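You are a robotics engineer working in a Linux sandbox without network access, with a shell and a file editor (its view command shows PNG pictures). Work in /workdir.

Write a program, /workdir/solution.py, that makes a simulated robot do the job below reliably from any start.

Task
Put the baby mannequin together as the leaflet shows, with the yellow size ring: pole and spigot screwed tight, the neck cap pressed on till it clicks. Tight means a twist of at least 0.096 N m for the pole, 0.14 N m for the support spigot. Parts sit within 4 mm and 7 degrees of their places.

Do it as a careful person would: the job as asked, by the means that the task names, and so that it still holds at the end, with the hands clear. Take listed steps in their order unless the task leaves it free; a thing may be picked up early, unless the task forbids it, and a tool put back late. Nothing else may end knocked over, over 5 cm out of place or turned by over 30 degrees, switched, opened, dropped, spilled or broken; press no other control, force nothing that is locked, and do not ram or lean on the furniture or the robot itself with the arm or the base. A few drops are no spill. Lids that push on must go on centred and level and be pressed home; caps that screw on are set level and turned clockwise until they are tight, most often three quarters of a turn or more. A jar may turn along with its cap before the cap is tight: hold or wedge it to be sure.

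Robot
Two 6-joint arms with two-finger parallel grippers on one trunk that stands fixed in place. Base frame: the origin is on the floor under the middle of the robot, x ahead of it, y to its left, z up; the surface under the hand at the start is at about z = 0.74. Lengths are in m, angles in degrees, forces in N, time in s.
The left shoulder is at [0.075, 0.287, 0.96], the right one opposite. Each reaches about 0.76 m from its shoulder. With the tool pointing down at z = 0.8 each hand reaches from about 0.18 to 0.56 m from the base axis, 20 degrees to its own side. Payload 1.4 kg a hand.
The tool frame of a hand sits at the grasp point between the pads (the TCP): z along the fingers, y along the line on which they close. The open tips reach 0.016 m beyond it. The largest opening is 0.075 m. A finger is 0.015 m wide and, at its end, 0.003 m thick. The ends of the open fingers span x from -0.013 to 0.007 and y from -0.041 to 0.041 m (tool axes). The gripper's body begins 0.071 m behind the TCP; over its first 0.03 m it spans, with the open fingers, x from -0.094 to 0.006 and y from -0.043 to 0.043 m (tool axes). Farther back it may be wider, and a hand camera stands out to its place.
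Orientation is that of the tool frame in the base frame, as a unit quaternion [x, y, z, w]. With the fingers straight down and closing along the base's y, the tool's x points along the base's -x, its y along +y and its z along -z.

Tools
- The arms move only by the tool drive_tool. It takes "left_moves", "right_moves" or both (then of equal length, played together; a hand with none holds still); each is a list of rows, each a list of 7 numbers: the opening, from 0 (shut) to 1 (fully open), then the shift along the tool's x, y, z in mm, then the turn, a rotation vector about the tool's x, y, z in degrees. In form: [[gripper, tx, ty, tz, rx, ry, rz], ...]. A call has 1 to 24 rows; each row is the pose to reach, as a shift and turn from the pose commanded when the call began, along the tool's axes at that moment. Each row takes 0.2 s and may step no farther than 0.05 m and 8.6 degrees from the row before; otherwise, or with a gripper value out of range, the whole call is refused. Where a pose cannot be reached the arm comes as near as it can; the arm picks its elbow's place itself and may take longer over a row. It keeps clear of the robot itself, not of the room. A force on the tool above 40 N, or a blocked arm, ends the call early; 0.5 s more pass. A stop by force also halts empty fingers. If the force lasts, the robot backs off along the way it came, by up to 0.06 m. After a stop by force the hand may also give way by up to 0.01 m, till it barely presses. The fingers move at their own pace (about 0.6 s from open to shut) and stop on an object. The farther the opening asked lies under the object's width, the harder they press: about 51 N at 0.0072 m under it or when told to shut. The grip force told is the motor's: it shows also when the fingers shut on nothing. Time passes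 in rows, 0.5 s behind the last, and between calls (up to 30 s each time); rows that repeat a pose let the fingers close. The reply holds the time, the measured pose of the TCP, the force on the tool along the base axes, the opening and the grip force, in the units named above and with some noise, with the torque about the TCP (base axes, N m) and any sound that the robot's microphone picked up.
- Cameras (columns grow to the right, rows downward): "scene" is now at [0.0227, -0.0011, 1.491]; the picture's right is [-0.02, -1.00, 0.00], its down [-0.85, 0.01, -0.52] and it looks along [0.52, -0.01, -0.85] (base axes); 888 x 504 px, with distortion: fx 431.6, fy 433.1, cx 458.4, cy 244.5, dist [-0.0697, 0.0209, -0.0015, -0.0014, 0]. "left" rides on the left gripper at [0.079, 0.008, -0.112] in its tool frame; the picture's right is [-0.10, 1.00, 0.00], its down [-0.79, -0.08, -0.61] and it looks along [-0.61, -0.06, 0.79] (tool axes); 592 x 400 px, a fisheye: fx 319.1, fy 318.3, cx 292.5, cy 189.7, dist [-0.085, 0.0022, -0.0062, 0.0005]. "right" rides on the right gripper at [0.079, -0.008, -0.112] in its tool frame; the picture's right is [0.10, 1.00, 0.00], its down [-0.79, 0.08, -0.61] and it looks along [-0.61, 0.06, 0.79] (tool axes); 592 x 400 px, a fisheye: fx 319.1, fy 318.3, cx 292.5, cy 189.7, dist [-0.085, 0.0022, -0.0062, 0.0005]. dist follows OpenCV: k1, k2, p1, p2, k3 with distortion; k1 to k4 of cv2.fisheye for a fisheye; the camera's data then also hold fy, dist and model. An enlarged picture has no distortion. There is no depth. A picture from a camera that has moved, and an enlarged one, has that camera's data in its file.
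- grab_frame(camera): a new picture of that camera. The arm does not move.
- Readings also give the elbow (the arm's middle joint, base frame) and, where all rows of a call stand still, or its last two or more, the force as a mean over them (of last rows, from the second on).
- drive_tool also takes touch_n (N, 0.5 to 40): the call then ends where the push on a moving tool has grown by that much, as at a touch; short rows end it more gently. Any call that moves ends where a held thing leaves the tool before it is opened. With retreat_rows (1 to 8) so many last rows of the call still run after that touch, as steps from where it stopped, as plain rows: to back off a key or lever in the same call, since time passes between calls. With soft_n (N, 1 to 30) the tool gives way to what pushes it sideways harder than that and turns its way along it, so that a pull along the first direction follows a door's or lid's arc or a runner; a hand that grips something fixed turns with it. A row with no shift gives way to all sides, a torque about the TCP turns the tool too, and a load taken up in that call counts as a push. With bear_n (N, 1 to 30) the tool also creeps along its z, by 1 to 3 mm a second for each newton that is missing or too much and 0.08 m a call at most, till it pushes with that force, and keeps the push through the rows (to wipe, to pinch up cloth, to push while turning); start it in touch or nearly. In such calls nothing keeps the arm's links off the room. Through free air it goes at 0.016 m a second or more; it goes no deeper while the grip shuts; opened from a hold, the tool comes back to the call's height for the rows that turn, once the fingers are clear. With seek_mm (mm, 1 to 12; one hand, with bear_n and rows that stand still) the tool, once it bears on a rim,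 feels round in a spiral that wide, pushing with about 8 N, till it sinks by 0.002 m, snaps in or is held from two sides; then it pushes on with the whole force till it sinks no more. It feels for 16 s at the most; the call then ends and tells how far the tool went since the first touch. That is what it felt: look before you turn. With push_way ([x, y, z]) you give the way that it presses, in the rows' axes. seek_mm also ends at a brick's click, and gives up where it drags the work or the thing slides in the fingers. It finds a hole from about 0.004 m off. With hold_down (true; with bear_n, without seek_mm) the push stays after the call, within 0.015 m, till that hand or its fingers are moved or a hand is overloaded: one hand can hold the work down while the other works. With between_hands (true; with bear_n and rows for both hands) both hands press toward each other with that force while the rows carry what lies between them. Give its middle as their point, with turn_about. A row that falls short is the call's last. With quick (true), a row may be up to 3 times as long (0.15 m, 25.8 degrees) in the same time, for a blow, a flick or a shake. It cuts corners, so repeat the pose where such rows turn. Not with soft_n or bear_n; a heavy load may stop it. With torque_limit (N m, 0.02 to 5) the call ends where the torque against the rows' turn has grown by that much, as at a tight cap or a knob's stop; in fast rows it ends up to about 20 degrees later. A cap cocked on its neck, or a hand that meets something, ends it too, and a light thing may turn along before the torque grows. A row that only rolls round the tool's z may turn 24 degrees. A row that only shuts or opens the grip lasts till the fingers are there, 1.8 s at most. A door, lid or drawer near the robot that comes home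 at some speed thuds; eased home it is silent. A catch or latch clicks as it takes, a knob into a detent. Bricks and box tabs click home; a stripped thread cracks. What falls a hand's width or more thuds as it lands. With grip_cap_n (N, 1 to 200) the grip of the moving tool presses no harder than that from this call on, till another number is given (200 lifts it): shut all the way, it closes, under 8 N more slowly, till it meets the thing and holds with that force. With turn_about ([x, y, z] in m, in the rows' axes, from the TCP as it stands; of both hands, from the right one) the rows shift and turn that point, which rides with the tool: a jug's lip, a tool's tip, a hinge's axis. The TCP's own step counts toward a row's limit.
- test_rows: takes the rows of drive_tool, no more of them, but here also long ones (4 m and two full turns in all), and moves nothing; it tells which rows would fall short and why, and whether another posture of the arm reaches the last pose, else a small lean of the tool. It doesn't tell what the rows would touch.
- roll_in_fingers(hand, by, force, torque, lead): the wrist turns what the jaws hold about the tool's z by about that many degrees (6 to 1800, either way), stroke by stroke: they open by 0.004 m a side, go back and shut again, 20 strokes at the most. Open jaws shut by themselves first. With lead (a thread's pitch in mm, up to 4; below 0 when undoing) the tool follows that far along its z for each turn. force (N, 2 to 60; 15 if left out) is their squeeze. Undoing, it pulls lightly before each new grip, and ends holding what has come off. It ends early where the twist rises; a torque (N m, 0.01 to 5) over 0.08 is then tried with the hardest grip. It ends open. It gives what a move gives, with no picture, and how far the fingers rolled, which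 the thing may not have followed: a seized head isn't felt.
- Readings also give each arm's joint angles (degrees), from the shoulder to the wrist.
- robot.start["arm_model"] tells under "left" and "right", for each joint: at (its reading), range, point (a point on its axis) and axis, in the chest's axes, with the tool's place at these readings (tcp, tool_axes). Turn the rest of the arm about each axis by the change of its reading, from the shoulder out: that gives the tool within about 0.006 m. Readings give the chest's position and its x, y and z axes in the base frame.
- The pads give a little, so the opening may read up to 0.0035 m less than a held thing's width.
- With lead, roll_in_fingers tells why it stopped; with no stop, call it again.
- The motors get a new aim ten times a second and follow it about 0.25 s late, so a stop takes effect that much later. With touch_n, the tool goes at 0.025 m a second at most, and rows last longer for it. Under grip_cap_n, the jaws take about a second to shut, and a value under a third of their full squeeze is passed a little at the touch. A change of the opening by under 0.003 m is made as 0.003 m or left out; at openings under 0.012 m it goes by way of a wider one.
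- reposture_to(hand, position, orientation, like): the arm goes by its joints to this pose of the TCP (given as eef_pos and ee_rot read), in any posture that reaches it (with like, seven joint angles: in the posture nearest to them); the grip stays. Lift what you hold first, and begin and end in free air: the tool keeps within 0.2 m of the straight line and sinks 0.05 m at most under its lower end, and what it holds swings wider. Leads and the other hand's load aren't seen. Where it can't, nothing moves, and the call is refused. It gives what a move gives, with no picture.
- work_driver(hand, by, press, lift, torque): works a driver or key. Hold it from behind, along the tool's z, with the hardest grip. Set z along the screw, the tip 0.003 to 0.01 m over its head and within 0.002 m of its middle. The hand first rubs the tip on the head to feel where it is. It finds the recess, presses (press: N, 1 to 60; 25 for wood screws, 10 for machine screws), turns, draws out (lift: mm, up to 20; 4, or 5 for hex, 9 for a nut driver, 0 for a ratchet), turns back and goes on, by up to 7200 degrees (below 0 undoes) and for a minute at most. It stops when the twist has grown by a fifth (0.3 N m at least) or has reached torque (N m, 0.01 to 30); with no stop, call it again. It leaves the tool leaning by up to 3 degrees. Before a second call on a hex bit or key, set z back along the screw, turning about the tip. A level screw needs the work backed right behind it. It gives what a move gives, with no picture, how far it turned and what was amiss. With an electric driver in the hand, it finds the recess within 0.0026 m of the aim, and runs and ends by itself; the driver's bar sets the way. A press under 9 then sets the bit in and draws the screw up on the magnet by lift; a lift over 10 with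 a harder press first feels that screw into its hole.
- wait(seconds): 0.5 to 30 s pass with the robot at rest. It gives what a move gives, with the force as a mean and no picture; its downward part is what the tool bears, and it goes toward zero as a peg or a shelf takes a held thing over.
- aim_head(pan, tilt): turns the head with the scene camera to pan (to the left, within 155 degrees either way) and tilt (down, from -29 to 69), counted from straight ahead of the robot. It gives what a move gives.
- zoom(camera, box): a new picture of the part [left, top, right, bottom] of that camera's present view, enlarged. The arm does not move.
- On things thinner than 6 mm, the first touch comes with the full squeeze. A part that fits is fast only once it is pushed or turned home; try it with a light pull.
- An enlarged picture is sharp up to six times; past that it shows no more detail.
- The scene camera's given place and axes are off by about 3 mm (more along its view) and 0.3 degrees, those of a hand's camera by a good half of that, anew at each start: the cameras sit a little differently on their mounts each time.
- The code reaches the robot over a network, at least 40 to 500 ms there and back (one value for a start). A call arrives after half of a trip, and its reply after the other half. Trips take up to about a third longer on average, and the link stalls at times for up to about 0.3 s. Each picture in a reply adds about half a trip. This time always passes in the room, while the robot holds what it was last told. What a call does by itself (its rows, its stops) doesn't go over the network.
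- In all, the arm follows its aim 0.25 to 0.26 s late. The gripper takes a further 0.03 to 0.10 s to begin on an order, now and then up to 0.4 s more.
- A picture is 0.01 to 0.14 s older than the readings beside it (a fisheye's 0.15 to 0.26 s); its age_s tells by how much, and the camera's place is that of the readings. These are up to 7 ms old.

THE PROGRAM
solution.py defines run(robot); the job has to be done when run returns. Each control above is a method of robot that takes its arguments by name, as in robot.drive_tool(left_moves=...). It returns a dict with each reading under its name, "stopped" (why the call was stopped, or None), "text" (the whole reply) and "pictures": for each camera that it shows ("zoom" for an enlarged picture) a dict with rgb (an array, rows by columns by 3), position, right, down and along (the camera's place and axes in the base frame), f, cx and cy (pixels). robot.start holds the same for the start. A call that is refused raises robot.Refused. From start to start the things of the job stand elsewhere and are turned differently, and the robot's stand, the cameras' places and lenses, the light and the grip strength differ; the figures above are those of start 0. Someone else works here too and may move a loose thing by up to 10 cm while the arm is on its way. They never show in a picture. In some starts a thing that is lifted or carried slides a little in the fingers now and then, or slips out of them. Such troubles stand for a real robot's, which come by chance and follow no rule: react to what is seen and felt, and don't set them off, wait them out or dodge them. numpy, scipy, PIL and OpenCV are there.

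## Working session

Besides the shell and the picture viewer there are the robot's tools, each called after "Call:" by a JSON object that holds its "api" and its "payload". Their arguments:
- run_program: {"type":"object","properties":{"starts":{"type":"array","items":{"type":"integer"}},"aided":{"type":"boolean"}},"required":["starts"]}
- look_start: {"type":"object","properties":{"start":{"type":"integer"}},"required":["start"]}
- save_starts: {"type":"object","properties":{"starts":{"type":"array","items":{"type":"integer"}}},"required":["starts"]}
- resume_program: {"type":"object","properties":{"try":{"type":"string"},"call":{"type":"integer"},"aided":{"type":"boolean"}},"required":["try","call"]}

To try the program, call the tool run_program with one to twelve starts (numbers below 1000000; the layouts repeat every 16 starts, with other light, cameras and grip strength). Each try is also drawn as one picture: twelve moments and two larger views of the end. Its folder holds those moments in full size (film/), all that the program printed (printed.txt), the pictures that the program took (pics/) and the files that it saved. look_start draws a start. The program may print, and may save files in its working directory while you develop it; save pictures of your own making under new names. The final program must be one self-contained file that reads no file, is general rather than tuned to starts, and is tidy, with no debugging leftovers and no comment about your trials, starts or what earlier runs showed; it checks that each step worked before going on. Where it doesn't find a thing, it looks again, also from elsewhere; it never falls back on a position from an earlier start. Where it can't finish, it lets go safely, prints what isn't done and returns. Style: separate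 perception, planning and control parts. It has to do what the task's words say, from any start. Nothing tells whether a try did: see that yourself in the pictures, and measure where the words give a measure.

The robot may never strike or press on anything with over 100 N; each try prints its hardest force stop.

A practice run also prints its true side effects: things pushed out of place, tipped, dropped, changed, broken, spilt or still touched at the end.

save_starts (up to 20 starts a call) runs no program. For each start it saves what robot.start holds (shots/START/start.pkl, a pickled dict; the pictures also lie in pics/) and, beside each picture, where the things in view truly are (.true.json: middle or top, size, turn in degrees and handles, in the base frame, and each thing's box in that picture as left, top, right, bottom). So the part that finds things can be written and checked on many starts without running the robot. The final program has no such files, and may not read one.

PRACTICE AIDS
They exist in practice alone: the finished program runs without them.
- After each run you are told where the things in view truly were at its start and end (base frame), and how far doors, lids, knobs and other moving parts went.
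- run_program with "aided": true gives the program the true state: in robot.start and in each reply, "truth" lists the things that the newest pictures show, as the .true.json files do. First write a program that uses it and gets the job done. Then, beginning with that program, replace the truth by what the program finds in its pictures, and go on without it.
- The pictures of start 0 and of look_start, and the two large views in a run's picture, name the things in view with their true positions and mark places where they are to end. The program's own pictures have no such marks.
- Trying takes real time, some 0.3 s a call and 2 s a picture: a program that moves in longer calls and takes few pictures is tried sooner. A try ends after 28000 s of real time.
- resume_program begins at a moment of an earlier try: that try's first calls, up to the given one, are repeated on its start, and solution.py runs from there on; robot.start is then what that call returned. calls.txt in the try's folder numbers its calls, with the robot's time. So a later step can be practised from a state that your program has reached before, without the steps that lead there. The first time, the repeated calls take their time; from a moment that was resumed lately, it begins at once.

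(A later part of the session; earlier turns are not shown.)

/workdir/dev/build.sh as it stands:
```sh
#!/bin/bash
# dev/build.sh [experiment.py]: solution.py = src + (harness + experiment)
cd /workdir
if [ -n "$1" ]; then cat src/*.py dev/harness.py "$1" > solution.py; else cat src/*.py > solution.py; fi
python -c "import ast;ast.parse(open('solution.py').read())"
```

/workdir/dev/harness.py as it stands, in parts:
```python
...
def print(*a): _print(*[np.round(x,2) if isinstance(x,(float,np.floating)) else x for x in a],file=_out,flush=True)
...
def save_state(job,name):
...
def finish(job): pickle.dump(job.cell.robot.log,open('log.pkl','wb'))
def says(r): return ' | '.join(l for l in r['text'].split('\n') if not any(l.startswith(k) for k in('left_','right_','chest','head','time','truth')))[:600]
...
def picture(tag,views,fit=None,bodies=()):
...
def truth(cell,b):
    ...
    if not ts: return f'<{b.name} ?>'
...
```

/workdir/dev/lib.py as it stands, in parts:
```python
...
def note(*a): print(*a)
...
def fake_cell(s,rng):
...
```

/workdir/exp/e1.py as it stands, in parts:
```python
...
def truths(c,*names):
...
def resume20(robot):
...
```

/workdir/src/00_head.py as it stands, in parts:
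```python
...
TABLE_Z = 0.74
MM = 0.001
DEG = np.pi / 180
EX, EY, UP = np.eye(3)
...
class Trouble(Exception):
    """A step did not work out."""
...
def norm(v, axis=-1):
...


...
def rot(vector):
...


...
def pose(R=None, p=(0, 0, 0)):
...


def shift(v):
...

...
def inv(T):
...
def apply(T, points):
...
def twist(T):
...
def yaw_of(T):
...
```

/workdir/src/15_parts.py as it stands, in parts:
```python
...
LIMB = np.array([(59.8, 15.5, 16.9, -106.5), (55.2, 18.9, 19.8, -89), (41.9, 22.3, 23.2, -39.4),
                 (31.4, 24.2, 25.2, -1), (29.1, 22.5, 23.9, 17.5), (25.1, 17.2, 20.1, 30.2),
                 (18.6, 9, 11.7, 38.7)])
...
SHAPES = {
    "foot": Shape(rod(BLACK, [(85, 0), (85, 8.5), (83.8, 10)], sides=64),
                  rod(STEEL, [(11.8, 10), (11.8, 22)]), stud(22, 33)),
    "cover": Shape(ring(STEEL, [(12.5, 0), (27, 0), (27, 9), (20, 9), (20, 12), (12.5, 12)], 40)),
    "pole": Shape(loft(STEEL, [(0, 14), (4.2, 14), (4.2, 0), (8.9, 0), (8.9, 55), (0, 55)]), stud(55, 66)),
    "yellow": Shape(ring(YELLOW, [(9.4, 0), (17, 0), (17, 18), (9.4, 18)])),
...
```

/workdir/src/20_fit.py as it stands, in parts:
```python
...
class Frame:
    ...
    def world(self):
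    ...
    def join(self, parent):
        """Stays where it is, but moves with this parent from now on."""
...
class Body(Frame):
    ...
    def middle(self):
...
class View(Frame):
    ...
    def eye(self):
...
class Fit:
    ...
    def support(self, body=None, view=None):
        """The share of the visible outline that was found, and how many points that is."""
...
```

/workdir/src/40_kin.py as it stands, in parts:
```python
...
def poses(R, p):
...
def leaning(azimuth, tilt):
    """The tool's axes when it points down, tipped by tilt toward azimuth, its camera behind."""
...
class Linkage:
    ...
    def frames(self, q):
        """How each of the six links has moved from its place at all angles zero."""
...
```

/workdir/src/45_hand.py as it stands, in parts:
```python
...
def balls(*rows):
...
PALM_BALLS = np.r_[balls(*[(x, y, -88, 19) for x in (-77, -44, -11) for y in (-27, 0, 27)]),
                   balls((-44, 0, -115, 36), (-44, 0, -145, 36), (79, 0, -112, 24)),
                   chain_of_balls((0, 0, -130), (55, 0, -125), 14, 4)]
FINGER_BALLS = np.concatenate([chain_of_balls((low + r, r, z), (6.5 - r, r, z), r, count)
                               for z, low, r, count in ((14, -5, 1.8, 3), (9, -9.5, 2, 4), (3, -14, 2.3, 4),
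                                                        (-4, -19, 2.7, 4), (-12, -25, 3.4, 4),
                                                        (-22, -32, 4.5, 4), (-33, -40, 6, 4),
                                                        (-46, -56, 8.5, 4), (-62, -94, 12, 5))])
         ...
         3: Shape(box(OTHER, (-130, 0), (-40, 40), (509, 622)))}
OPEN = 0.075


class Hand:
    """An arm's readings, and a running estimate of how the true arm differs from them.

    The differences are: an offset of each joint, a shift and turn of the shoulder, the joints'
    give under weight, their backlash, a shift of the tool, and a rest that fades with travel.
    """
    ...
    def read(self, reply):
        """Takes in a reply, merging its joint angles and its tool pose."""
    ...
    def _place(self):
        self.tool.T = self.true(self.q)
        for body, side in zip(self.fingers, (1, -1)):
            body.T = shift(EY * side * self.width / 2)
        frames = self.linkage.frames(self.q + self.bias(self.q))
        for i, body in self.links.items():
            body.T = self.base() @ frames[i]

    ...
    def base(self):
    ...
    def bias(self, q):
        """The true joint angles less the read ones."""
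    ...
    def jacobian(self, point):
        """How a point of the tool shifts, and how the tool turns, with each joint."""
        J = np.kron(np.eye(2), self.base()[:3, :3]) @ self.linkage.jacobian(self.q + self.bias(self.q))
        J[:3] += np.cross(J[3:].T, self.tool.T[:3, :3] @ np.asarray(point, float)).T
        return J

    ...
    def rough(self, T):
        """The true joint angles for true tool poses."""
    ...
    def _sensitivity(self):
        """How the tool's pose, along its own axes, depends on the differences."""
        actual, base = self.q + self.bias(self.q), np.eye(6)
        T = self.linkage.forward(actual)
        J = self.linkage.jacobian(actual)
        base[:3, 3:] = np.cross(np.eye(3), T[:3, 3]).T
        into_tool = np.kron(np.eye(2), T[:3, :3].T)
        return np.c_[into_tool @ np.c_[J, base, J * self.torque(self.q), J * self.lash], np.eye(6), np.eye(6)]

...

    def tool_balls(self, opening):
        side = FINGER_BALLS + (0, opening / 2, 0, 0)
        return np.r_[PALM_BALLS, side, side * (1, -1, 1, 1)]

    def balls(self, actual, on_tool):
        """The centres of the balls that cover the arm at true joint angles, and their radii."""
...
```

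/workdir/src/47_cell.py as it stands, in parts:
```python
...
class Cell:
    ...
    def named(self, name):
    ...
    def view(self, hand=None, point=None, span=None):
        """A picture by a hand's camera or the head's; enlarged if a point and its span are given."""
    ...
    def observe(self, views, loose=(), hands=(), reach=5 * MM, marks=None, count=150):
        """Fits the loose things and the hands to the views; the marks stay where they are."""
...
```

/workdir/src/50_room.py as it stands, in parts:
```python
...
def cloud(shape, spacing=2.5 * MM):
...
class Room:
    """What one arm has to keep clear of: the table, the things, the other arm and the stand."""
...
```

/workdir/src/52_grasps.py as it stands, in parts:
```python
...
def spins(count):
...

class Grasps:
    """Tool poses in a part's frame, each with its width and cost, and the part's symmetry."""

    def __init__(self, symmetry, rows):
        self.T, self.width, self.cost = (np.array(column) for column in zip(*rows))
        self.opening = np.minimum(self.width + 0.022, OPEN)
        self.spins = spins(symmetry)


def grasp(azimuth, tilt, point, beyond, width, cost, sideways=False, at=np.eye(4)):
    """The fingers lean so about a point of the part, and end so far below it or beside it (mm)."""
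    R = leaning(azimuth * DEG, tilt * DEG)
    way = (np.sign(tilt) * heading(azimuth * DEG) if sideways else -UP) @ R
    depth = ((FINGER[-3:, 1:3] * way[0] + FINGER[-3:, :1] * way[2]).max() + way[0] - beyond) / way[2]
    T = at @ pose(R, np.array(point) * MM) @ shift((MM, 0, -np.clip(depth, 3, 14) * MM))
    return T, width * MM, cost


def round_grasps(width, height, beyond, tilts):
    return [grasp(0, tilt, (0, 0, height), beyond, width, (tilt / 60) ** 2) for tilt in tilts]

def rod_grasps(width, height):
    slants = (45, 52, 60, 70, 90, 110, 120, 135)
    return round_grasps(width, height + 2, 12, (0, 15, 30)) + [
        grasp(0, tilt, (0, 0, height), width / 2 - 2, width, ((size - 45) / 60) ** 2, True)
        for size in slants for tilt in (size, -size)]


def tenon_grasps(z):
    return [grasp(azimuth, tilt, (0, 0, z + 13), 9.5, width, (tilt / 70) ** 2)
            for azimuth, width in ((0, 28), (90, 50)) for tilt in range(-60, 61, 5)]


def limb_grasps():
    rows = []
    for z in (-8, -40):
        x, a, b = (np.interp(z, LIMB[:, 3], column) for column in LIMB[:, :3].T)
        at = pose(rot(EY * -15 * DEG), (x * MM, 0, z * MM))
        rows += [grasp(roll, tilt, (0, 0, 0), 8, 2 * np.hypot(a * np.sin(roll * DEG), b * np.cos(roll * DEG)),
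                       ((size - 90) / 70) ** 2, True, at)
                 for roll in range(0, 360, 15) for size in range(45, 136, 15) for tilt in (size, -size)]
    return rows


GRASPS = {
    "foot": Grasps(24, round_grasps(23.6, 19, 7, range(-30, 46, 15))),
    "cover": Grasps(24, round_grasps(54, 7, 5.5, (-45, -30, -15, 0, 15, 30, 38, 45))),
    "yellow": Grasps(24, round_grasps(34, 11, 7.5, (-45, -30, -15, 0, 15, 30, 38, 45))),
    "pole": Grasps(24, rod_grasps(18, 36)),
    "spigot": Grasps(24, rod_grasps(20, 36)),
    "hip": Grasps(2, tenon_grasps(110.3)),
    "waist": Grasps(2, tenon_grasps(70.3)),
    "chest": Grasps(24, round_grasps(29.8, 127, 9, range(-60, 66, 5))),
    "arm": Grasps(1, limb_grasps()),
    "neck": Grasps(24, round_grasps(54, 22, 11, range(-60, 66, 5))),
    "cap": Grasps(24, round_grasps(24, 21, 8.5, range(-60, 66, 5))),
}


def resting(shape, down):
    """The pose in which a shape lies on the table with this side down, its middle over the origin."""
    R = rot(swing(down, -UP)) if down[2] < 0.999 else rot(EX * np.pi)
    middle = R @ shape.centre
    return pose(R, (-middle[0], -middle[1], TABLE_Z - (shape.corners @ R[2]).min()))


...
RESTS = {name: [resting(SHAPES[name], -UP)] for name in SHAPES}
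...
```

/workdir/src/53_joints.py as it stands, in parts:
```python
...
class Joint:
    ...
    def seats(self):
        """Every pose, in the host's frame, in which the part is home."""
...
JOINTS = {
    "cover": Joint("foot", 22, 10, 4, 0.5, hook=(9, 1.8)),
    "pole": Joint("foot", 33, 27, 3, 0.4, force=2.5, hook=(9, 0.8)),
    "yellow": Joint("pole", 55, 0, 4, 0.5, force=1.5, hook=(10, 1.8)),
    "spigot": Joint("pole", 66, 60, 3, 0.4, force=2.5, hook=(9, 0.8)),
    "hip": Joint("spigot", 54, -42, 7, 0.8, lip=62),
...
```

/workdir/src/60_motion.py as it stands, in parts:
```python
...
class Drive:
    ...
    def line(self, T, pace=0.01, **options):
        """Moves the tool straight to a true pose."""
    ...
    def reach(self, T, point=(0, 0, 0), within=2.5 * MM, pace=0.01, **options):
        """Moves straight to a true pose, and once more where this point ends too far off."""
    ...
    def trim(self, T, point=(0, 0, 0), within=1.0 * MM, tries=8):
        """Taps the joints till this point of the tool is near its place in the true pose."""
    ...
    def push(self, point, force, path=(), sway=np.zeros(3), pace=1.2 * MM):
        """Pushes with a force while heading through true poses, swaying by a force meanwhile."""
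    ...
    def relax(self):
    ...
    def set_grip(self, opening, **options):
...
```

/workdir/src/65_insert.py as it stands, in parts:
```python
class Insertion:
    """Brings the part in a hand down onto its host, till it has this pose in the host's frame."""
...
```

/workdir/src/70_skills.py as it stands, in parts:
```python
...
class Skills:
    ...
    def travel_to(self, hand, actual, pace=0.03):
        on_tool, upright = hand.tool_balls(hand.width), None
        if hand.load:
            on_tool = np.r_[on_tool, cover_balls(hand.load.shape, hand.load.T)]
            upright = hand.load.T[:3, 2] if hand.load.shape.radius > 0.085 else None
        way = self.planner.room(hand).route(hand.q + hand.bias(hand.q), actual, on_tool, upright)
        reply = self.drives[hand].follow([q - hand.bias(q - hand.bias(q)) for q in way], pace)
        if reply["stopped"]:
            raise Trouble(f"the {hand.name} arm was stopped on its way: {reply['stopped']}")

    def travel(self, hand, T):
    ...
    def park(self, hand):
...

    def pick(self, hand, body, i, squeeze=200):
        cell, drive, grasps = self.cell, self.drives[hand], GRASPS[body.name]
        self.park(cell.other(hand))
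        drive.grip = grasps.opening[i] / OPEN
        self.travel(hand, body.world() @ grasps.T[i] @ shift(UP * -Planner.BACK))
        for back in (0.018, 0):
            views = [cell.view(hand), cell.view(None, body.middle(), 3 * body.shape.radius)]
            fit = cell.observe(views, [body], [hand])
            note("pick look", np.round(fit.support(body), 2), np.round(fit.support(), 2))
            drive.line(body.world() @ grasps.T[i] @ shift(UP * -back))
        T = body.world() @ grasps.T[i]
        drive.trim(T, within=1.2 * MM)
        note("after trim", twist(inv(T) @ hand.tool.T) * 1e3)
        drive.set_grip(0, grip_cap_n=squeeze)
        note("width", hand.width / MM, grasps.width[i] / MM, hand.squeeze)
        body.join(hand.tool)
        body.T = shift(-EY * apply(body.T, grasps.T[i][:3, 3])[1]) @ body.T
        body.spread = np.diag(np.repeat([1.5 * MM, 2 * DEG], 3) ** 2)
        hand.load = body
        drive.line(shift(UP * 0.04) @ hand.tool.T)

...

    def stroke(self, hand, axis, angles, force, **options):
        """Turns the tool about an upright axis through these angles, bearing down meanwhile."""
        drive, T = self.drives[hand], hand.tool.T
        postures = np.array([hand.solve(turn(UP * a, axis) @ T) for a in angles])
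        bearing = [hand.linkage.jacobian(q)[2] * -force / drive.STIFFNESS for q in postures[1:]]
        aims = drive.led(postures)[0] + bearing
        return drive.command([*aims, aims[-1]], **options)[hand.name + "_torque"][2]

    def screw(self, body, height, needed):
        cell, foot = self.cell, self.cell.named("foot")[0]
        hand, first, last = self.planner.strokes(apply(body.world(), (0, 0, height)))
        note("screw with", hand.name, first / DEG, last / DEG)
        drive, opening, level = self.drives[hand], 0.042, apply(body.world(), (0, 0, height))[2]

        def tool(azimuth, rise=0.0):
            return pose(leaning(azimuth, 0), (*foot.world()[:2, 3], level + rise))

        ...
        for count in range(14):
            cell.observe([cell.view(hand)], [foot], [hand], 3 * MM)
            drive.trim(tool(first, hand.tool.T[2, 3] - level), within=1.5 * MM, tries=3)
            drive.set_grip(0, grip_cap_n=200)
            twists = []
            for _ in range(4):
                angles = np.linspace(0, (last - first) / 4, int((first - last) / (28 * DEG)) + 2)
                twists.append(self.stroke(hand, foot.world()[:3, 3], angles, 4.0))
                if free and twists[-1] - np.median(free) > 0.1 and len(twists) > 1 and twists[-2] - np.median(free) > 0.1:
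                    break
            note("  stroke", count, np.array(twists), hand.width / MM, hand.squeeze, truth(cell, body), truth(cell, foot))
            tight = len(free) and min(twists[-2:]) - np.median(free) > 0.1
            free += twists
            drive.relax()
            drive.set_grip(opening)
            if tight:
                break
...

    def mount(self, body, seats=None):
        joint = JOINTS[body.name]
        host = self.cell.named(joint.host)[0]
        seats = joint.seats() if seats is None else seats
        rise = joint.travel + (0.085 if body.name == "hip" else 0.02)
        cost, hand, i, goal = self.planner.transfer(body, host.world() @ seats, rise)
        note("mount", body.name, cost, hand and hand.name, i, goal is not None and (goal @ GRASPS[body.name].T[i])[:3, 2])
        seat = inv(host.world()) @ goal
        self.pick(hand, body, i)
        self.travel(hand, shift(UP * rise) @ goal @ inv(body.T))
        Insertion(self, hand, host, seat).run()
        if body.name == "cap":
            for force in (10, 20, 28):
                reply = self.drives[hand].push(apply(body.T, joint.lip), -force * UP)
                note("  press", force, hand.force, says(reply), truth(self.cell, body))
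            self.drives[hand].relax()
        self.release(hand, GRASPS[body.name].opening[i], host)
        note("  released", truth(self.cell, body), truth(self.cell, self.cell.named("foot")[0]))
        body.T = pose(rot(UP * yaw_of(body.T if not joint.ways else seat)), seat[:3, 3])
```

```bash
cd /workdir && python - <<'E'
import re
p='src/45_hand.py';s=open(p).read()
s=s.replace('''OPEN = 0.075

''','''OPEN = 0.075


def tool_balls(opening):
    side = FINGER_BALLS + (0, min(opening, OPEN) / 2, 0, 0)
    return np.r_[PALM_BALLS, side, side * (1, -1, 1, 1)]

''')
s=s.replace('''    def tool_balls(self, opening):
        side = FINGER_BALLS + (0, opening / 2, 0, 0)
        return np.r_[PALM_BALLS, side, side * (1, -1, 1, 1)]

''','''    def actual(self):
        return self.q + self.bias(self.q)

''')
s=s.replace("frames = self.linkage.frames(self.q + self.bias(self.q))","frames = self.linkage.frames(self.actual())")
s=s.replace("self.linkage.jacobian(self.q + self.bias(self.q))","self.linkage.jacobian(self.actual())")
s=s.replace("actual, base = self.q + self.bias(self.q), np.eye(6)","actual, base = self.actual(), np.eye(6)")
open(p,'w').write(s)

p='src/52_grasps.py';s=open(p).read()
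a=s.index('class Grasps:');b=s.index('def grasp(')
s=s[:a]+'''class Grasps:
    """Tool poses in a part's frame, each with its width and cost, and the part's symmetry."""
    SPARE = 10 * MM
    BACKS = np.array([0, 0.015, 0.045])

    def __init__(self, name, symmetry, rows):
        tree = cKDTree(cloud(SHAPES[name]))

        def fits(T, width, _):
            tool = tool_balls(width + self.SPARE)
            centres = apply(T, tool[:, :3] - self.BACKS[:, None, None] * UP)
            return (tree.query(centres, distance_upper_bound=0.04)[0] - tool[:, 3]).min() > MM

        self.T, self.width, self.cost = (np.array(column) for column in zip(*[r for r in rows if fits(*r)]))
        self.opening = np.minimum(self.width + self.SPARE, OPEN)
        self.spins = spins(symmetry)


'''+s[b:]
a=s.index('def rod_grasps');b=s.index('def resting')
s=s[:a]+'''def rod_grasps(width, height):
    return round_grasps(width, height + 2, 12, (0, 15, 30)) + [
        grasp(0, tilt, (0, 0, height), beyond, width, ((size - 45) / 60) ** 2 + cost, True)
        for size in (45, 52, 60, 70, 80, 90, 100, 110, 120, 135) for tilt in (size, -size)
        for beyond, cost in ((width / 2 - 2, 0), (4, 1))]


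def tenon_grasps(z):
    return [grasp(azimuth, tilt, (0, 0, z + 13), 9.5, width, (tilt / 70) ** 2)
            for azimuth, width in ((0, 28), (90, 50)) for tilt in range(-60, 61, 5)]


def limb_grasps():
    rows = []
    for z in (-10, -40, -70):
        x, a, b = (np.interp(z, LIMB[:, 3], column) for column in LIMB[:, :3].T)
        at = pose(rot(EY * -15 * DEG), (x * MM, 0, z * MM))
        rows += [grasp(roll, tilt, (0, 0, 0), 9, 2 * np.hypot(a * np.sin(roll * DEG), b * np.cos(roll * DEG)),
                       ((size - 90) / 70) ** 2, True, at)
                 for roll in range(0, 360, 20) for size in range(50, 131, 20) for tilt in (size, -size)]
    return rows


GRASPS = {name: Grasps(name, symmetry, rows) for name, symmetry, rows in (
    ("foot", 24, round_grasps(23.6, 19, 7, range(-30, 46, 15))),
    ("cover", 24, round_grasps(54, 7, 5.5, (-45, -30, -15, 0, 15, 30, 38, 45))),
    ("yellow", 24, round_grasps(34, 11, 7.5, (-45, -30, -15, 0, 15, 30, 38, 45))),
    ("pole", 24, rod_grasps(18, 36)),
    ("spigot", 24, rod_grasps(20, 36)),
    ("hip", 2, tenon_grasps(110.3)),
    ("waist", 2, tenon_grasps(70.3)),
    ("chest", 24, round_grasps(29.8, 127, 9, range(-60, 66, 5))),
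    ("arm", 1, limb_grasps()),
    ("neck", 24, round_grasps(54, 22, 11, range(-60, 66, 5))),
    ("cap", 24, round_grasps(24, 21, 8.5, range(-60, 66, 5))))}


'''+s[b:]
open(p,'w').write(s)
E
cat > src/55_plans.py <<'E'

# ======================================================================================
# Planning: which hand takes a part, how, and by which stops and hand-overs
# ======================================================================================

class Site:
    """A place of a part, and what it costs each hand to hold the part there by each grasp."""

    def __init__(self, rooms, grasps, T, rise, extra=0.0):
        self.rooms, self.grasps, self.T, self.rise = rooms, grasps, T, rise
        self.tools = T @ grasps.spins @ grasps.T[:, None]
        self.costs = np.full((2, *self.tools.shape[:2]), np.inf)
        self.checked = np.zeros(self.costs.shape[:2], bool)
        up = self.tools[..., 2, :]
        fingers = up[..., :3] @ FINGER_BALLS[:, :3].T - FINGER_BALLS[:, 3] - up[..., 1:2] * FINGER_BALLS[:, 1]
        fingers -= np.abs(up[..., 1:2]) * (grasps.opening[:, None, None] / 2 + FINGER_BALLS[:, 1])
        palm = up[..., :3] @ PALM_BALLS[:, :3].T - PALM_BALLS[:, 3]
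        clear = np.minimum(fingers.min(-1), palm.min(-1) - 3 * MM) + up[..., 3] > TABLE_Z + 0.5 * MM
        for costs, room in zip(self.costs, rooms):
            margin = room.hand.margin(room.hand.rough(self.stations(self.tools[clear]))).min(-1)
            costs[clear] = np.where(margin > 2 * DEG, 4 * np.exp(-margin / (6 * DEG)), np.inf)
        self.costs += (grasps.cost / 2 + extra)[:, None]

    def stations(self, tools):
        """The poses that a hand passes here: at the grasp, backed off, and raised."""
        backed = [tools @ shift(UP * -back) for back in Grasps.BACKS]
        return np.stack(backed + [shift(UP * self.rise) @ tools], -3)

    def check(self, h, g):
        """Adds the cost of coming near other things."""
        usable, room = np.isfinite(self.costs[h, g]), self.rooms[h]
        actual = room.hand.rough(self.stations(self.tools[g, usable]))
        gaps = room.gaps(actual, tool_balls(self.grasps.opening[g]))[1].min(-1)
        self.costs[h, g, usable] += np.where(gaps > 1.5 * MM, 4 * np.exp(-gaps.clip(0) / (4 * MM)), np.inf)
        self.checked[h, g] = True

    def spin(self, h, g):
        return self.grasps.spins[self.costs[h, g].argmin()]


class Hold:
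    """A hand and its grasp: the tool's pose in the part's frame."""

    def __init__(self, hand, T, width):
        self.hand, self.T, self.width = hand, T, width


class Plan:
    """The holds by which a part goes from where it is to the goal: its seat, or a stop on the table."""

    def __init__(self, cost, holds=(), goal=None, final=False):
        self.cost, self.holds, self.goal, self.final = cost, holds, goal, final


def tools_gap(A, B, opening):
    """The gap between two tools at these poses, the second also on its way there."""
    tool = tool_balls(opening)
    first, second = apply(A, tool[:, :3]), apply(B, tool[:, :3] - Grasps.BACKS[:, None, None] * UP)
    return (norm(first[:, None, None] - second) - tool[:, 3, None, None] - tool[:, 3]).min()


class Planner:
    STOP_COST = 3.5

    def __init__(self, cell):
        self.cell = cell

    def room(self, hand, without=(), extra=(), alone=False):
        """The obstacles for a hand; alone leaves out the other arm."""
        other = self.cell.other(hand)
        bodies = [b for b in self.cell.things if hand.tool not in b.chain() and b not in without]
        centres, radii = other.balls(other.actual(), tool_balls(other.width))
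        return Room(hand, bodies + list(extra), None if alone else np.c_[centres, radii])

    def rooms(self, without=(), extra=()):
        return [self.room(hand, without, extra, True) for hand in self.cell.hands]

    def free_spots(self, body, count=6):
        """Places on the table, near both hands, with room round them for this part."""
        grid = np.mgrid[0.37:0.6:0.01, -0.4:0.4:0.01].reshape(2, -1).T
        points = np.concatenate([apply(b.world(), cloud(b.shape, 6 * MM)) for b in self.cell.things if b is not body])
        spare = np.minimum(cKDTree(points[:, :2]).query(grid)[0], grid[:, 0] - 0.33) - body.shape.radius
        worth = np.where(spare > 0.008, np.minimum(spare, 0.06) - 0.15 * norm(grid - (0.4, 0)), -np.inf)
        spots = []
        while len(spots) < count and np.isfinite(worth.max()):
            spots.append(grid[worth.argmax()])
            worth[norm(grid - spots[-1]) < 0.09] = -np.inf
        return spots

    def stops(self, body, rooms):
        """Sites on the table where the part can be put down to be taken anew."""
        grasps, rest = GRASPS[body.name], RESTS[body.name][0]
        turns = spins(1 if rest[2, 2] > 0.9 and len(grasps.spins) > 2 else 12)
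        return [Site(rooms, grasps, shift((*spot, MM)) @ yaw @ rest, 0.04)
                for spot in self.free_spots(body) for yaw in turns]

    def plan(self, body, goals, rise):
        """The cheapest way to bring a part to one of the goal poses, as far as its first stop."""
        rooms, grasps = self.rooms([body]), GRASPS[body.name]
        source = Site(rooms, grasps, body.world(), 0.04)
        far = np.abs(grasps.T[:, 2, 3] + 0.01) / 0.025 if body.name == "arm" else 0
        ends = [Site(rooms, grasps, T, rise, far) for T in goals]
        plan = self.chain(source, [], ends, body.name == "arm")
        if plan.cost > self.STOP_COST + 1.5 and body.name != "arm":
            plan = self.chain(source, self.stops(body, rooms), ends, False)
        return plan

    def chain(self, source, stops, ends, may_pass):
        """Searches a graph of sites and holds; clearance is checked only where the best chain passes."""
        sites, grasps = [source, *stops, *ends], source.grasps
        n, count = len(sites), len(grasps.T)
        graph = np.full((n + 2 * count, n + 2 * count), np.inf)
        if may_pass:
            apart = norm(grasps.T[:, None, :3, 3] - grasps.T[:, :3, 3]) > 0.05
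            facing = grasps.T[:, :3, 2] @ grasps.T[:, :3, 2].T
            passes = np.where(apart & (facing < 0), self.STOP_COST + facing + grasps.cost[:, None] + grasps.cost, np.inf)
            graph[n:n + count, n + count:] = graph[n + count:, n:n + count] = passes

        def enter(s):
            costs = sites[s].costs.min(-1).ravel() + 1e-3
            graph[n:, s] = costs + self.STOP_COST * (s <= len(stops))
            graph[s, n:] = costs if s <= len(stops) else np.inf

        def sound(a, b):
            if min(a, b) >= n:
                first, second = (a - n) % count, (b - n) % count
                if tools_gap(grasps.T[first], grasps.T[second], OPEN) < 0.012:
                    graph[a, b] = np.inf
                return np.isfinite(graph[a, b])
            site, way = sites[min(a, b)], divmod(max(a, b) - n, count)
            if site.checked[way]:
                return True
            site.check(*way)
            enter(min(a, b))
            return False

        for s in range(n):
            enter(s)
        while True:
            totals, before = dijkstra(graph, indices=0, return_predecessors=True)
            path = [n - len(ends) + totals[n - len(ends):n].argmin()]
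            if not np.isfinite(totals[path[0]]):
                return Plan(np.inf)
            while path[0]:
                path.insert(0, before[path[0]])
            if all([sound(a, b) for a, b in zip(path, path[1:])]):
                break
        ways = [divmod(node - n, count) for node in itertools.takewhile(lambda node: node >= n, path[1:])]
        site, spin = sites[path[len(ways) + 1]], source.spin(*ways[0])
        holds = [Hold(self.cell.hands[h], spin @ grasps.T[g], grasps.width[g]) for h, g in ways]
        return Plan(totals[path[-1]], holds, site.T @ site.spin(*ways[-1]) @ inv(spin), site in ends)

    def opening(self, hold, body):
        """The opening that leaves the fingers the most room on both of their sides."""
        room, tool = self.room(hold.hand, [body], alone=True), body.world() @ hold.T
        actual = hold.hand.rough(np.array([tool @ shift(UP * -back) for back in Grasps.BACKS]))

        def worth(opening):
            table, things = room.gaps(actual, tool_balls(opening))
            return min(table.min() + 5 * MM, things.min(), (opening - hold.width) / 2) + opening / 100

        return max(np.minimum(hold.width + np.array([10, 14, 18, 24]) * MM, OPEN), key=worth)

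    def meeting(self, body, hold):
        """A pose of the part in free air where it can pass from the hand that has it to this hold."""
        giver, random = self.cell.other(hold.hand), np.random.default_rng(0)
        places = poses(Rotation.random(20000, random).as_matrix(),
                       random.uniform((0.3, -0.25, 0.92), (0.5, 0.25, 1.15), (20000, 3)))
        tools = [(giver, inv(body.T)), (hold.hand, hold.T), (hold.hand, hold.T @ shift(UP * -0.07)),
                 (giver, inv(body.T) @ shift(UP * -0.07))]
        margins = np.min([hand.margin(hand.rough(places @ T)) for hand, T in tools], 0)
        rooms, best = dict(zip(self.cell.hands, self.rooms([body]))), (0, None)
        for i in np.argsort(-margins)[:min(150, (margins > 5 * DEG).sum())]:
            postures = [(hand, hand.rough(places[i] @ T)) for hand, T in tools]
            gap = min(rooms[hand].gap(q, tool_balls(OPEN)) for hand, q in postures)
            (a, r), (b, s) = (hand.balls(q, PALM_BALLS) for hand, q in postures[:2])
            gap = min(gap, (norm(a[:, None] - b) - r[:, None] - s).min())
            best = max(best, (min(gap / 0.04, margins[i] / (25 * DEG)), places[i]), key=lambda b: b[0])
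        if best[0] < 0.2:
            raise Trouble(f"found no place to hand the {body.name} over")
        return best[1]

    def strokes(self, point):
        """The hand and the first and last azimuth of the widest turn about an upright axis."""
        best = (0, None, 0, 0)
        for hand in self.cell.hands:
            radial = point - hand.base()[:3, 3]
            azimuths = np.arctan2(radial[1], radial[0]) + np.arange(-120, 121, 5) * DEG
            tools = poses(leaning(azimuths, 0 * azimuths), point)
            margin = np.minimum(*(hand.margin(hand.rough(shift(UP * up) @ tools)) for up in (0, 0.04)))
            edges = np.flatnonzero(np.diff(np.r_[0, margin > 5 * DEG, 0])).reshape(-1, 2)
            for a, b in edges:
                worth = (b - a) + np.median(margin[a:b]) / DEG / 4
                best = max(best, (worth, hand, azimuths[b - 1], azimuths[a]), key=lambda b: b[0])
        return best[1:]
E
cat > /tmp/t.py <<'E'
import time;t=time.time()
exec(open('/workdir/dev/lib.py').read())
print('load',time.time()-t,{k:len(g.T) for k,g in GRASPS.items()})
rng=np.random.default_rng(0)
for s in range(16):
    c=fake_cell(s,rng);p=Planner(c);N=lambda n:c.named(n)[0];msg=f'{s}'
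    foot=N('foot')
    for n in ('cover','pole','yellow','spigot','hip','waist','chest','arm','arm','neck','cap'):
        bs=[b for b in c.named(n) if b.parent is None];j=JOINTS[n];host=N(j.host) if c.named(j.host) else None
        if not bs or host is None: msg+=f' {n} missing';continue
        b=bs[0];seats=j.seats() if n=='arm' else j.seat[None]
        if n=='arm': seats=[x for x in seats if not any(o.parent and np.allclose(o.T,x) for o in c.named(n))]
        if n=='hip': seats=[inv(host.world())@pose(rot(UP*np.pi/2),apply(host.world(),j.seat[:3,3]))]
        t=time.time();msg+=f' | {n} '
        for k in range(4):
            pl=p.plan(b,[host.world()@x for x in seats],j.travel+.02)
            msg+=(f"{pl.cost:.1f} " if not k else ',')+''.join(m.hand.name[0] for m in pl.holds)
            if pl.goal is None: break
            if len(pl.holds)>1:
                b.parent=pl.holds[0].hand.tool;b.T=inv(pl.holds[0].T)
                try: p.meeting(b,pl.holds[1])
                except Trouble: msg+='NOMEET'
                b.parent=None
            b.T=pl.goal
            if pl.final: break
        t=time.time()-t;msg+=(f' {t:.0f}s' if t>1 else '')
        b.T=min(j.seats(),key=lambda x:norm(twist(inv(host.world()@x)@b.T))) if pl.final else seats[0];b.parent=host
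        if n in('pole','spigot'): b.T=shift(-UP*.005)@b.T
    print(msg,flush=True)
E
export OMP_NUM_THREADS=1 OPENBLAS_NUM_THREADS=1; time python /tmp/t.py
```

```text
load 0.7830784320831299 {'foot': 6, 'cover': 8, 'yellow': 8, 'pole': 43, 'spigot': 43, 'hip': 47, 'waist': 47, 'chest': 26, 'arm': 502, 'neck': 26, 'cap': 26}
0 | cover 2.4 r | pole 2.2 r | yellow 1.0 r | spigot 5.5 r,r | hip 0.2 l | waist 0.4 l | chest 0.7 l | arm 3.7 rl | arm inf  | neck 1.0 r | cap 1.1 r
1 | cover 2.4 l | pole 4.1 l | yellow 5.3 r | spigot 3.8 r,r | hip 0.1 l | waist 1.1 l | chest 0.6 l | arm inf  | arm inf  | neck 1.1 l | cap 4.8 r,l 1s
2 | cover 2.4 l | pole 0.3 l | yellow 1.2 l | spigot 0.4 r | hip 0.3 l | waist 0.4 l | chest 0.9 l | arm inf  | arm 5.7 rlr 1s | neck 4.8 r,l | cap 5.5 r,l
3 | cover 2.2 l | pole 1.9 r | yellow 1.3 l | spigot 0.2 l | hip 0.1 l | waist 0.2 l | chest 0.7 l | arm 4.5 rl | arm 6.3 rlr | neck 6.9 r,l | cap 1.0 l
4 | cover inf  | pole 5.7 l,l | yellow 1.1 l | spigot inf  | hip 0.2 l | waist 0.3 l | chest 0.8 l | arm 0.5 r | arm 3.8 l | neck 4.9 r,l | cap 4.8 r,l
5 | cover 2.3 l | pole inf  | yellow 2.1 l | spigot 1.4 l | hip 0.2 l | waist 0.3 l | chest 0.8 l | arm 0.1 r | arm 4.1 rl | neck 7.9 r,l | cap 4.8 r,l
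6 | cover 2.5 l | pole 1.7 l | yellow 1.6 l | spigot inf  | hip 0.2 l | waist 0.3 l | chest 0.8 l | arm 3.9 rlNOMEET | arm 6.0 rlNOMEET | neck 1.8 l | cap 4.7 r,l
7 | cover 3.3 l | pole 0.2 l | yellow inf  | spigot 2.5 r | hip 0.3 l | waist 0.4 l | chest 1.0 l | arm inf  | arm 5.5 rlNOMEET | neck 4.9 r,l | cap 5.8 r,l
8 | cover inf  | pole 4.7 r,r | yellow 1.2 r | spigot 2.1 r | hip 0.3 l | waist 0.5 l | chest 1.0 l | arm inf  | arm 2.9 r | neck 1.6 r | cap 6.0 r,l
9 | cover 3.5 l | pole inf  | yellow 1.2 l | spigot 2.6 l | hip 0.3 l | waist 0.7 l | chest 0.9 l | arm 2.1 r | arm 6.0 rl | neck 1.4 l | cap 5.2 r,l
10 | cover 2.5 l | pole 0.2 r | yellow 1.5 r | spigot 0.8 r | hip 0.2 l | waist 0.9 l | chest 0.7 l | arm 4.9 r | arm inf  | neck 4.7 r,l | cap 5.1 r,l
11 | cover 2.4 r 1s | pole 8.0 r,l 1s | yellow 1.0 r | spigot 5.4 r,l | hip 0.2 l | waist 0.7 r | chest 0.7 l | arm 5.7 rlNOMEET | arm 5.5 r | neck 1.0 r | cap 1.0 r
12 | cover 2.3 l | pole inf  | yellow 1.2 l | spigot 1.0 l | hip 0.2 l | waist 4.0 l,l | chest 0.7 l | arm 2.9 l | arm 1.7 r | neck 1.1 l | cap 4.7 r,l
13 | cover 2.4 l | pole 1.5 l | yellow 1.5 l | spigot 3.8 r | hip 0.3 l | waist 0.6 l | chest 1.0 l | arm 1.2 r | arm inf  | neck 1.6 l | cap 6.9 r,l
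14 | cover 3.1 r | pole 3.9 r,r | yellow 1.6 r | spigot 3.4 l | hip 0.1 l | waist 1.1 l | chest 0.6 l | arm 6.2 rlr | arm 2.4 l | neck 0.9 l | cap 4.7 r,l
15 | cover 3.5 r | pole 4.5 r,l | yellow 1.2 r | spigot 0.2 r | hip 0.3 l | waist 0.5 l | chest 0.8 l | arm inf  | arm 0.7 r | neck 1.3 r | cap 1.9 r
real	0m47.262s
user	0m46.397s
sys	0m0.748s
```

```bash
cd /workdir && python - <<'E'
p='src/70_skills.py';s=open(p).read()
s=s.replace("hand.tool_balls(","tool_balls(").replace("hand.q + hand.bias(hand.q)","hand.actual()")
a=s.index('    def pick(');b=s.index('    def stroke(')
s=s[:a]+'''    def grip(self, hold, body):
        """Closes the fingers on a part, and takes it that the part now moves with them."""
        hand, drive = hold.hand, self.drives[hold.hand]
        T = body.world() @ hold.T
        drive.trim(T, within=1.2 * MM)
        note("  after trim", twist(inv(T) @ hand.tool.T) * 1e3)
        drive.set_grip(0, grip_cap_n=200)
        note("  width", hand.width / MM, hold.width / MM, hand.squeeze)
        body.join(hand.tool)
        body.T = shift(-EY * apply(body.T, hold.T[:3, 3])[1]) @ body.T
        body.spread = np.diag(np.repeat([1.5 * MM, 2 * DEG], 3) ** 2)
        hand.load = body

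    def pick(self, hold, body):
        cell, hand, drive = self.cell, hold.hand, self.drives[hold.hand]
        self.park(cell.other(hand))
        drive.grip = self.planner.opening(hold, body) / OPEN
        self.travel(hand, body.world() @ hold.T @ shift(UP * -Grasps.BACKS[-1]))
        for back in (0.018, 0):
            views = [cell.view(hand), cell.view(None, body.middle(), 3 * body.shape.radius)]
            fit = cell.observe(views, [body], [hand])
            note("  pick look", np.round(fit.support(body), 2), np.round(fit.support(), 2), truth(cell, body))
            drive.line(body.world() @ hold.T @ shift(UP * -back))
        self.grip(hold, body)
        drive.line(shift(UP * 0.04) @ hand.tool.T)

    def release(self, hand, parent=None):
        body, drive = hand.load, self.drives[hand]
        opening = self.planner.opening(Hold(hand, inv(body.T), hand.width + 2 * MM), body)
        body.join(parent)
        hand.load = None
        drive.set_grip(opening)
        drive.line(hand.tool.T @ shift(UP * -Grasps.BACKS[-1]))

    def put_down(self, hand, goal):
        cell, body, drive = self.cell, hand.load, self.drives[hand]
        self.travel(hand, shift(UP * 0.04) @ goal @ inv(body.T))
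        cell.observe([cell.view(hand), cell.view(None, body.middle(), 3 * body.shape.radius + 0.06)], [body], [hand])
        drive.reach(shift(UP * 4 * MM) @ goal @ inv(body.T))
        drive.push(apply(body.T, body.shape.centre), -1.5 * UP, [shift(-UP * 2 * MM) @ goal @ inv(body.T)])
        drive.relax()
        note("  put down", twist(inv(goal) @ body.world()) * 1e3)
        self.release(hand)
        body.spread = np.diag(np.repeat([4 * MM, 5 * DEG], 3) ** 2)
        fit = cell.observe([cell.view(hand), cell.view(None, body.middle(), 3 * body.shape.radius + 0.06)], [body], [hand], 8 * MM)
        note("  lies", fit.support(body), truth(cell, body))

    def hand_over(self, hold, body):
        cell, taker, giver = self.cell, hold.hand, self.cell.other(hold.hand)
        self.travel(giver, self.planner.meeting(body, hold) @ inv(body.T))
        self.drives[taker].grip = 1.0
        self.travel(taker, body.world() @ hold.T @ shift(UP * -0.07))
        for back in (0.03, 0):
            views = [cell.view(taker), cell.view(giver), cell.view(None, body.middle(), 0.3)]
            fit = cell.observe(views, [body], cell.hands)
            note("  pass look", [round(fit.support(body, v)[0], 2) for v in views], truth(cell, body))
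            picture("pass", views, fit)
            reply = self.drives[taker].line(body.world() @ hold.T @ shift(UP * -back))
            note("  ", says(reply))
        self.grip(hold, body)
        giver.load = None
        self.drives[giver].set_grip(OPEN)
        self.drives[giver].line(giver.tool.T @ shift(UP * -0.07))
        self.park(giver)

    def fetch(self, body, goals, rise):
        """Takes a part so that it can go to one of the goal poses; gives the hand and that pose."""
        for _ in range(4):
            plan = self.planner.plan(body, goals, rise)
            note("plan", body.name, plan.cost, [(h.hand.name, np.round((body.world() @ h.T)[:3, 2], 2)) for h in plan.holds], plan.final)
            if not plan.holds:
                break
            self.pick(plan.holds[0], body)
            for hold in plan.holds[1:]:
                self.hand_over(hold, body)
            if plan.final:
                return plan.holds[-1].hand, plan.goal
            self.put_down(plan.holds[-1].hand, plan.goal)
        raise Trouble(f"found no way to take the {body.name}")

'''+s[b:]
a=s.index('    def mount(')
s=s[:a]+'''    def mount(self, body, seats=None):
        joint = JOINTS[body.name]
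        host = self.cell.named(joint.host)[0]
        seats = joint.seats()[:1] if seats is None else seats
        rise = joint.travel + (0.075 if body.name == "hip" else 0.02)
        hand, goal = self.fetch(body, host.world() @ seats, rise)
        seat = inv(host.world()) @ goal
        self.travel(hand, shift(UP * rise) @ goal @ inv(body.T))
        Insertion(self, hand, host, seat).run()
        if body.name == "cap":
            for force in (10, 20, 28):
                reply = self.drives[hand].push(apply(body.T, joint.lip), -force * UP)
                note("  press", force, hand.force, says(reply), truth(self.cell, body))
            self.drives[hand].relax()
        self.release(hand, host)
        body.T = pose(rot(UP * yaw_of(body.T if not joint.ways else seat)), seat[:3, 3])
        fit = self.cell.observe([self.cell.view(hand), self.cell.view(None, body.middle(), 0.3)], self.cell.named("foot"), [hand])
        note("  released", fit.support(body), truth(self.cell, body), truth(self.cell, self.cell.named("foot")[0]))
'''
s=s.replace("def screw(self, body, height, needed):","def screw(self, body, height, needed):")
s=s.replace("twists[-1] - np.median(free) > 0.1 and len(twists) > 1 and twists[-2] - np.median(free) > 0.1","twists[-1] - np.median(free) > needed and len(twists) > 1 and twists[-2] - np.median(free) > needed")
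s=s.replace("min(twists[-2:]) - np.median(free) > 0.1","min(twists[-2:]) - np.median(free) > needed")
open(p,'w').write(s)
E
cat > /tmp/x.py <<'E'
import traceback
def run(robot):
    job=resume20(robot);c=job.cell;N=lambda n:c.named(n)[0]
    try:
        job.mount(N('yellow'));save_state(job,'yellow')
        job.mount(N('spigot'));save_state(job,'spigot_on')
        job.screw(N('spigot'),40*MM,.14);N('spigot').T=shift(UP*55*MM);truths(c,'foot','pole','spigot');save_state(job,'spigot')
        host=N('spigot');seat=inv(host.world())@pose(rot(UP*np.pi/2),apply(host.world(),JOINTS['hip'].seat[:3,3]))
        JOINTS['hip'].ways=2
        job.mount(N('hip'),seat[None]);save_state(job,'hip')
        for n in('waist','chest'):
            job.mount(N(n));save_state(job,n)
    except Exception: print(traceback.format_exc())
    finish(job)
E
cat exp/e1.py /tmp/x.py > /tmp/e.py; dev/build.sh /tmp/e.py
```

```text
(no output)
```

Call:
{"api": "resume_program", "payload": {"try": "020_start0", "call": 415, "aided": true}}

```text
start 0: the program ran to its end; ended at 761 s after 86 calls; force stops 0; side effects: none; picture: runs/024_start0/film.png
truly, at the start (base frame, m): mannequin foot middle [0.409, 0.007, 0.756], turned 81.0 degrees; cover ring middle [0.497, -0.16, 0.746], turned -68.0 degrees; yellow size ring middle [0.408, -0.484, 0.749], turned 152.0 degrees; hip piece middle [0.462, 0.229, 0.807], turned -91.0 degrees; waist piece middle [0.61, 0.21, 0.787], turned 86.0 degrees; chest piece middle [0.45, 0.413, 0.809], turned 167.0 degrees; neck piece middle [0.362, -0.368, 0.761], turned 148.0 degrees; mannequin arm middle [0.601, -0.433, 0.763], turned 52.0 degrees; mannequin arm middle [0.546, 0.045, 0.762], turned -38.0 degrees; pole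 middle [0.419, -0.164, 0.749], turned -9.0 degrees; support spigot middle [0.61, -0.113, 0.752], turned 59.0 degrees; neck cap middle [0.511, -0.36, 0.753], turned -85.0 degrees; peg board middle [0.36, -0.222, 0.752], turned -83.0 degrees; blue size ring middle [0.472, -0.29, 0.749], turned -90.0 degrees; arm holder middle [0.63, -0.234, 0.817], turned -88.0 degrees
truly, at the end (base frame, m): mannequin foot middle [0.407, 0.008, 0.756], turned 80.0 degrees; cover ring middle [0.408, 0.008, 0.756], turned 163.0 degrees; yellow size ring middle [0.407, 0.007, 0.771], turned -129.0 degrees; hip piece middle [0.462, 0.229, 0.807], turned -91.0 degrees; waist piece middle [0.61, 0.21, 0.787], turned 86.0 degrees; chest piece middle [0.45, 0.413, 0.809], turned 167.0 degrees; neck piece middle [0.362, -0.368, 0.761], turned 148.0 degrees; mannequin arm middle [0.601, -0.433, 0.763], turned 52.0 degrees; mannequin arm middle [0.546, 0.045, 0.762], turned -38.0 degrees; pole middle [0.407, 0.008, 0.795], turned -7.0 degrees; support spigot middle [0.494, -0.136, 0.752], turned 20.0 degrees; neck cap middle [0.511, -0.36, 0.753], turned -85.0 degrees; peg board middle [0.36, -0.222, 0.752], turned -83.0 degrees; blue size ring middle [0.472, -0.29, 0.749], turned -90.0 degrees; arm holder middle [0.63, -0.234, 0.817], turned -88.0 degrees
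```

```bash
cd /workdir; cat runs/024_start0/out.txt
```

```text
plan yellow 1.04 [('right', array([ 0.23, -0.12, -0.97]))] True
  pick look [  0.83 196.59] [  0.81 532.84] <yellow [ 408 -484  749] y152 t0 err [-0.  -1.4 -0.1]>
  pick look [  0.84 195.86] [  0.81 512.75] <yellow [ 408 -484  749] y152 t0 err [ 0.1 -1.6 -0.4]>
  after trim [-0.12  0.7  -0.77  5.05 -2.84 -2.35]
  width 32.6 34.0 51.1
  look [np.float64(0.75), np.float64(0.77), np.float64(0.82), np.float64(0.68), np.float64(0.56), np.float64(0.78)] in hand [ 1.56 -0.19 -0.62  9.4  -8.61  4.2 ]
  look [np.float64(0.73), np.float64(0.76), np.float64(0.73), np.float64(0.63)] in hand [-0.19  0.09 -0.18  1.18  2.93  3.23]
  hover [-0.11  0.14  4.07] [ 0.5  0.3 -1.3] 444 <yellow [407   7 829] y-129 t10 err [-0.5 -0.7  0.1]>
  lowered [ 1.32 -0.28 -1.37] [-2.8 -3.4  7.1] 447 <yellow [406   6 825] y-128 t10 err [-0.8 -0.3 -1.3]>
  drawn [-0.49  0.44 -4.53] [0.9 0.5 1.1] 448 <yellow [407   6 820] y-129 t10 err [-0.1  0.3  0.5]>
  pushed of 55.0 [  0.98  -0.79 -55.07] [-0.3 -0.4  6.5] 450 <yellow [407   7 771] y-129 t0 err [-0.8  0.3 -0.9]>
  released (np.float64(0.5948304621883255), np.float64(57.69855483226757)) <yellow [407   7 771] y-129 t0 err [ 0.8  0.5 -1. ]> <foot [407   8 756] y80 t0 err [ 0.8 -0.5 -0.5]>
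[saved yellow at call 455]
plan spigot 5.67 [('right', array([ 0.44, -0.06, -0.89]))] False
  pick look [ 0.8  64.32] [  0.77 165.33] <spigot [ 610 -113  752] y59 t95 err [ 0.9 -0.7 -1.4]>
  pick look [ 0.78 82.18] [  0.76 161.26] <spigot [ 610 -113  752] y59 t95 err [ 0.9 -0.8 -1.1]>
  after trim [ 0.17  0.9  -0.12  0.51 -2.84 -2.8 ]
  width 18.9 20.0 51.2
  put down [  0.84  -4.02  -1.15   1.39   3.5  -15.28]
  lies (np.float64(0.763793983541857), np.float64(113.8053035477367)) <spigot [ 487 -148  752] y19 t94 err [ 0.2 -0.7 -0.9]>
plan spigot 0.62 [('right', array([-0.17,  0.19, -0.97]))] True
  pick look [  0.78 139.27] [  0.77 492.44] <spigot [ 487 -148  752] y19 t94 err [-0.2 -0.5 -0.6]>
  pick look [  0.75 133.82] [  0.76 478.25] <spigot [ 487 -148  752] y19 t94 err [-0.2 -0.5 -0.6]>
  after trim [ -5.79  10.58 -16.8  -53.19 -48.94  -0.96]
  width 0.0 20.0 39.3
  look [np.float64(0.17), np.float64(0.18), np.float64(0.06), np.float64(0.74), np.float64(0.42), np.float64(0.4)] in hand [ -1.41  -0.47  -0.54 -33.68  76.83   0.18]
Traceback (most recent call last):
  File "solution.py", line 2021, in run
    job.mount(N('spigot'));save_state(job,'spigot_on')
    ~~~~~~~~~^^^^^^^^^^^^^
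  File "solution.py", line 1790, in mount
    Insertion(self, hand, host, seat).run()
    ~~~~~~~~~~~~~~~~~~~~~~~~~~~~~~~~~~~~~^^
  File "solution.py", line 1614, in run
    if self.attempt(self.across * aside * MM):
       ~~~~~~~~~~~~^^^^^^^^^^^^^^^^^^^^^^^^^^
  File "solution.py", line 1594, in attempt
    self.hover(aim)
    ~~~~~~~~~~^^^^^
  File "solution.py", line 1563, in hover
    drive.reach(self.tool(aim + J / J[2] * self.HOVER, joint.tilt), self.lip(), 3 * MM)
    ~~~~~~~~~~~^^^^^^^^^^^^^^^^^^^^^^^^^^^^^^^^^^^^^^^^^^^^^^^^^^^^^^^^^^^^^^^^^^^^^^^^
  File "solution.py", line 1411, in reach
    reply = self.line(T, pace, **options)
  File "solution.py", line 1406, in line
    return self.follow(self.straight(T, pace), 1.5 * pace, **options)
                       ~~~~~~~~~~~~~^^^^^^^^^
  File "solution.py", line 1402, in straight
    return [self.hand.solve(blend(start, T, t)) for t in np.arange(1, count + 1) / count]
            ~~~~~~~~~~~~~~~^^^^^^^^^^^^^^^^^^^^
  File "solution.py", line 782, in solve
    raise Trouble("a pose is out of reach")
<run_path>.Trouble: a pose is out of reach
```

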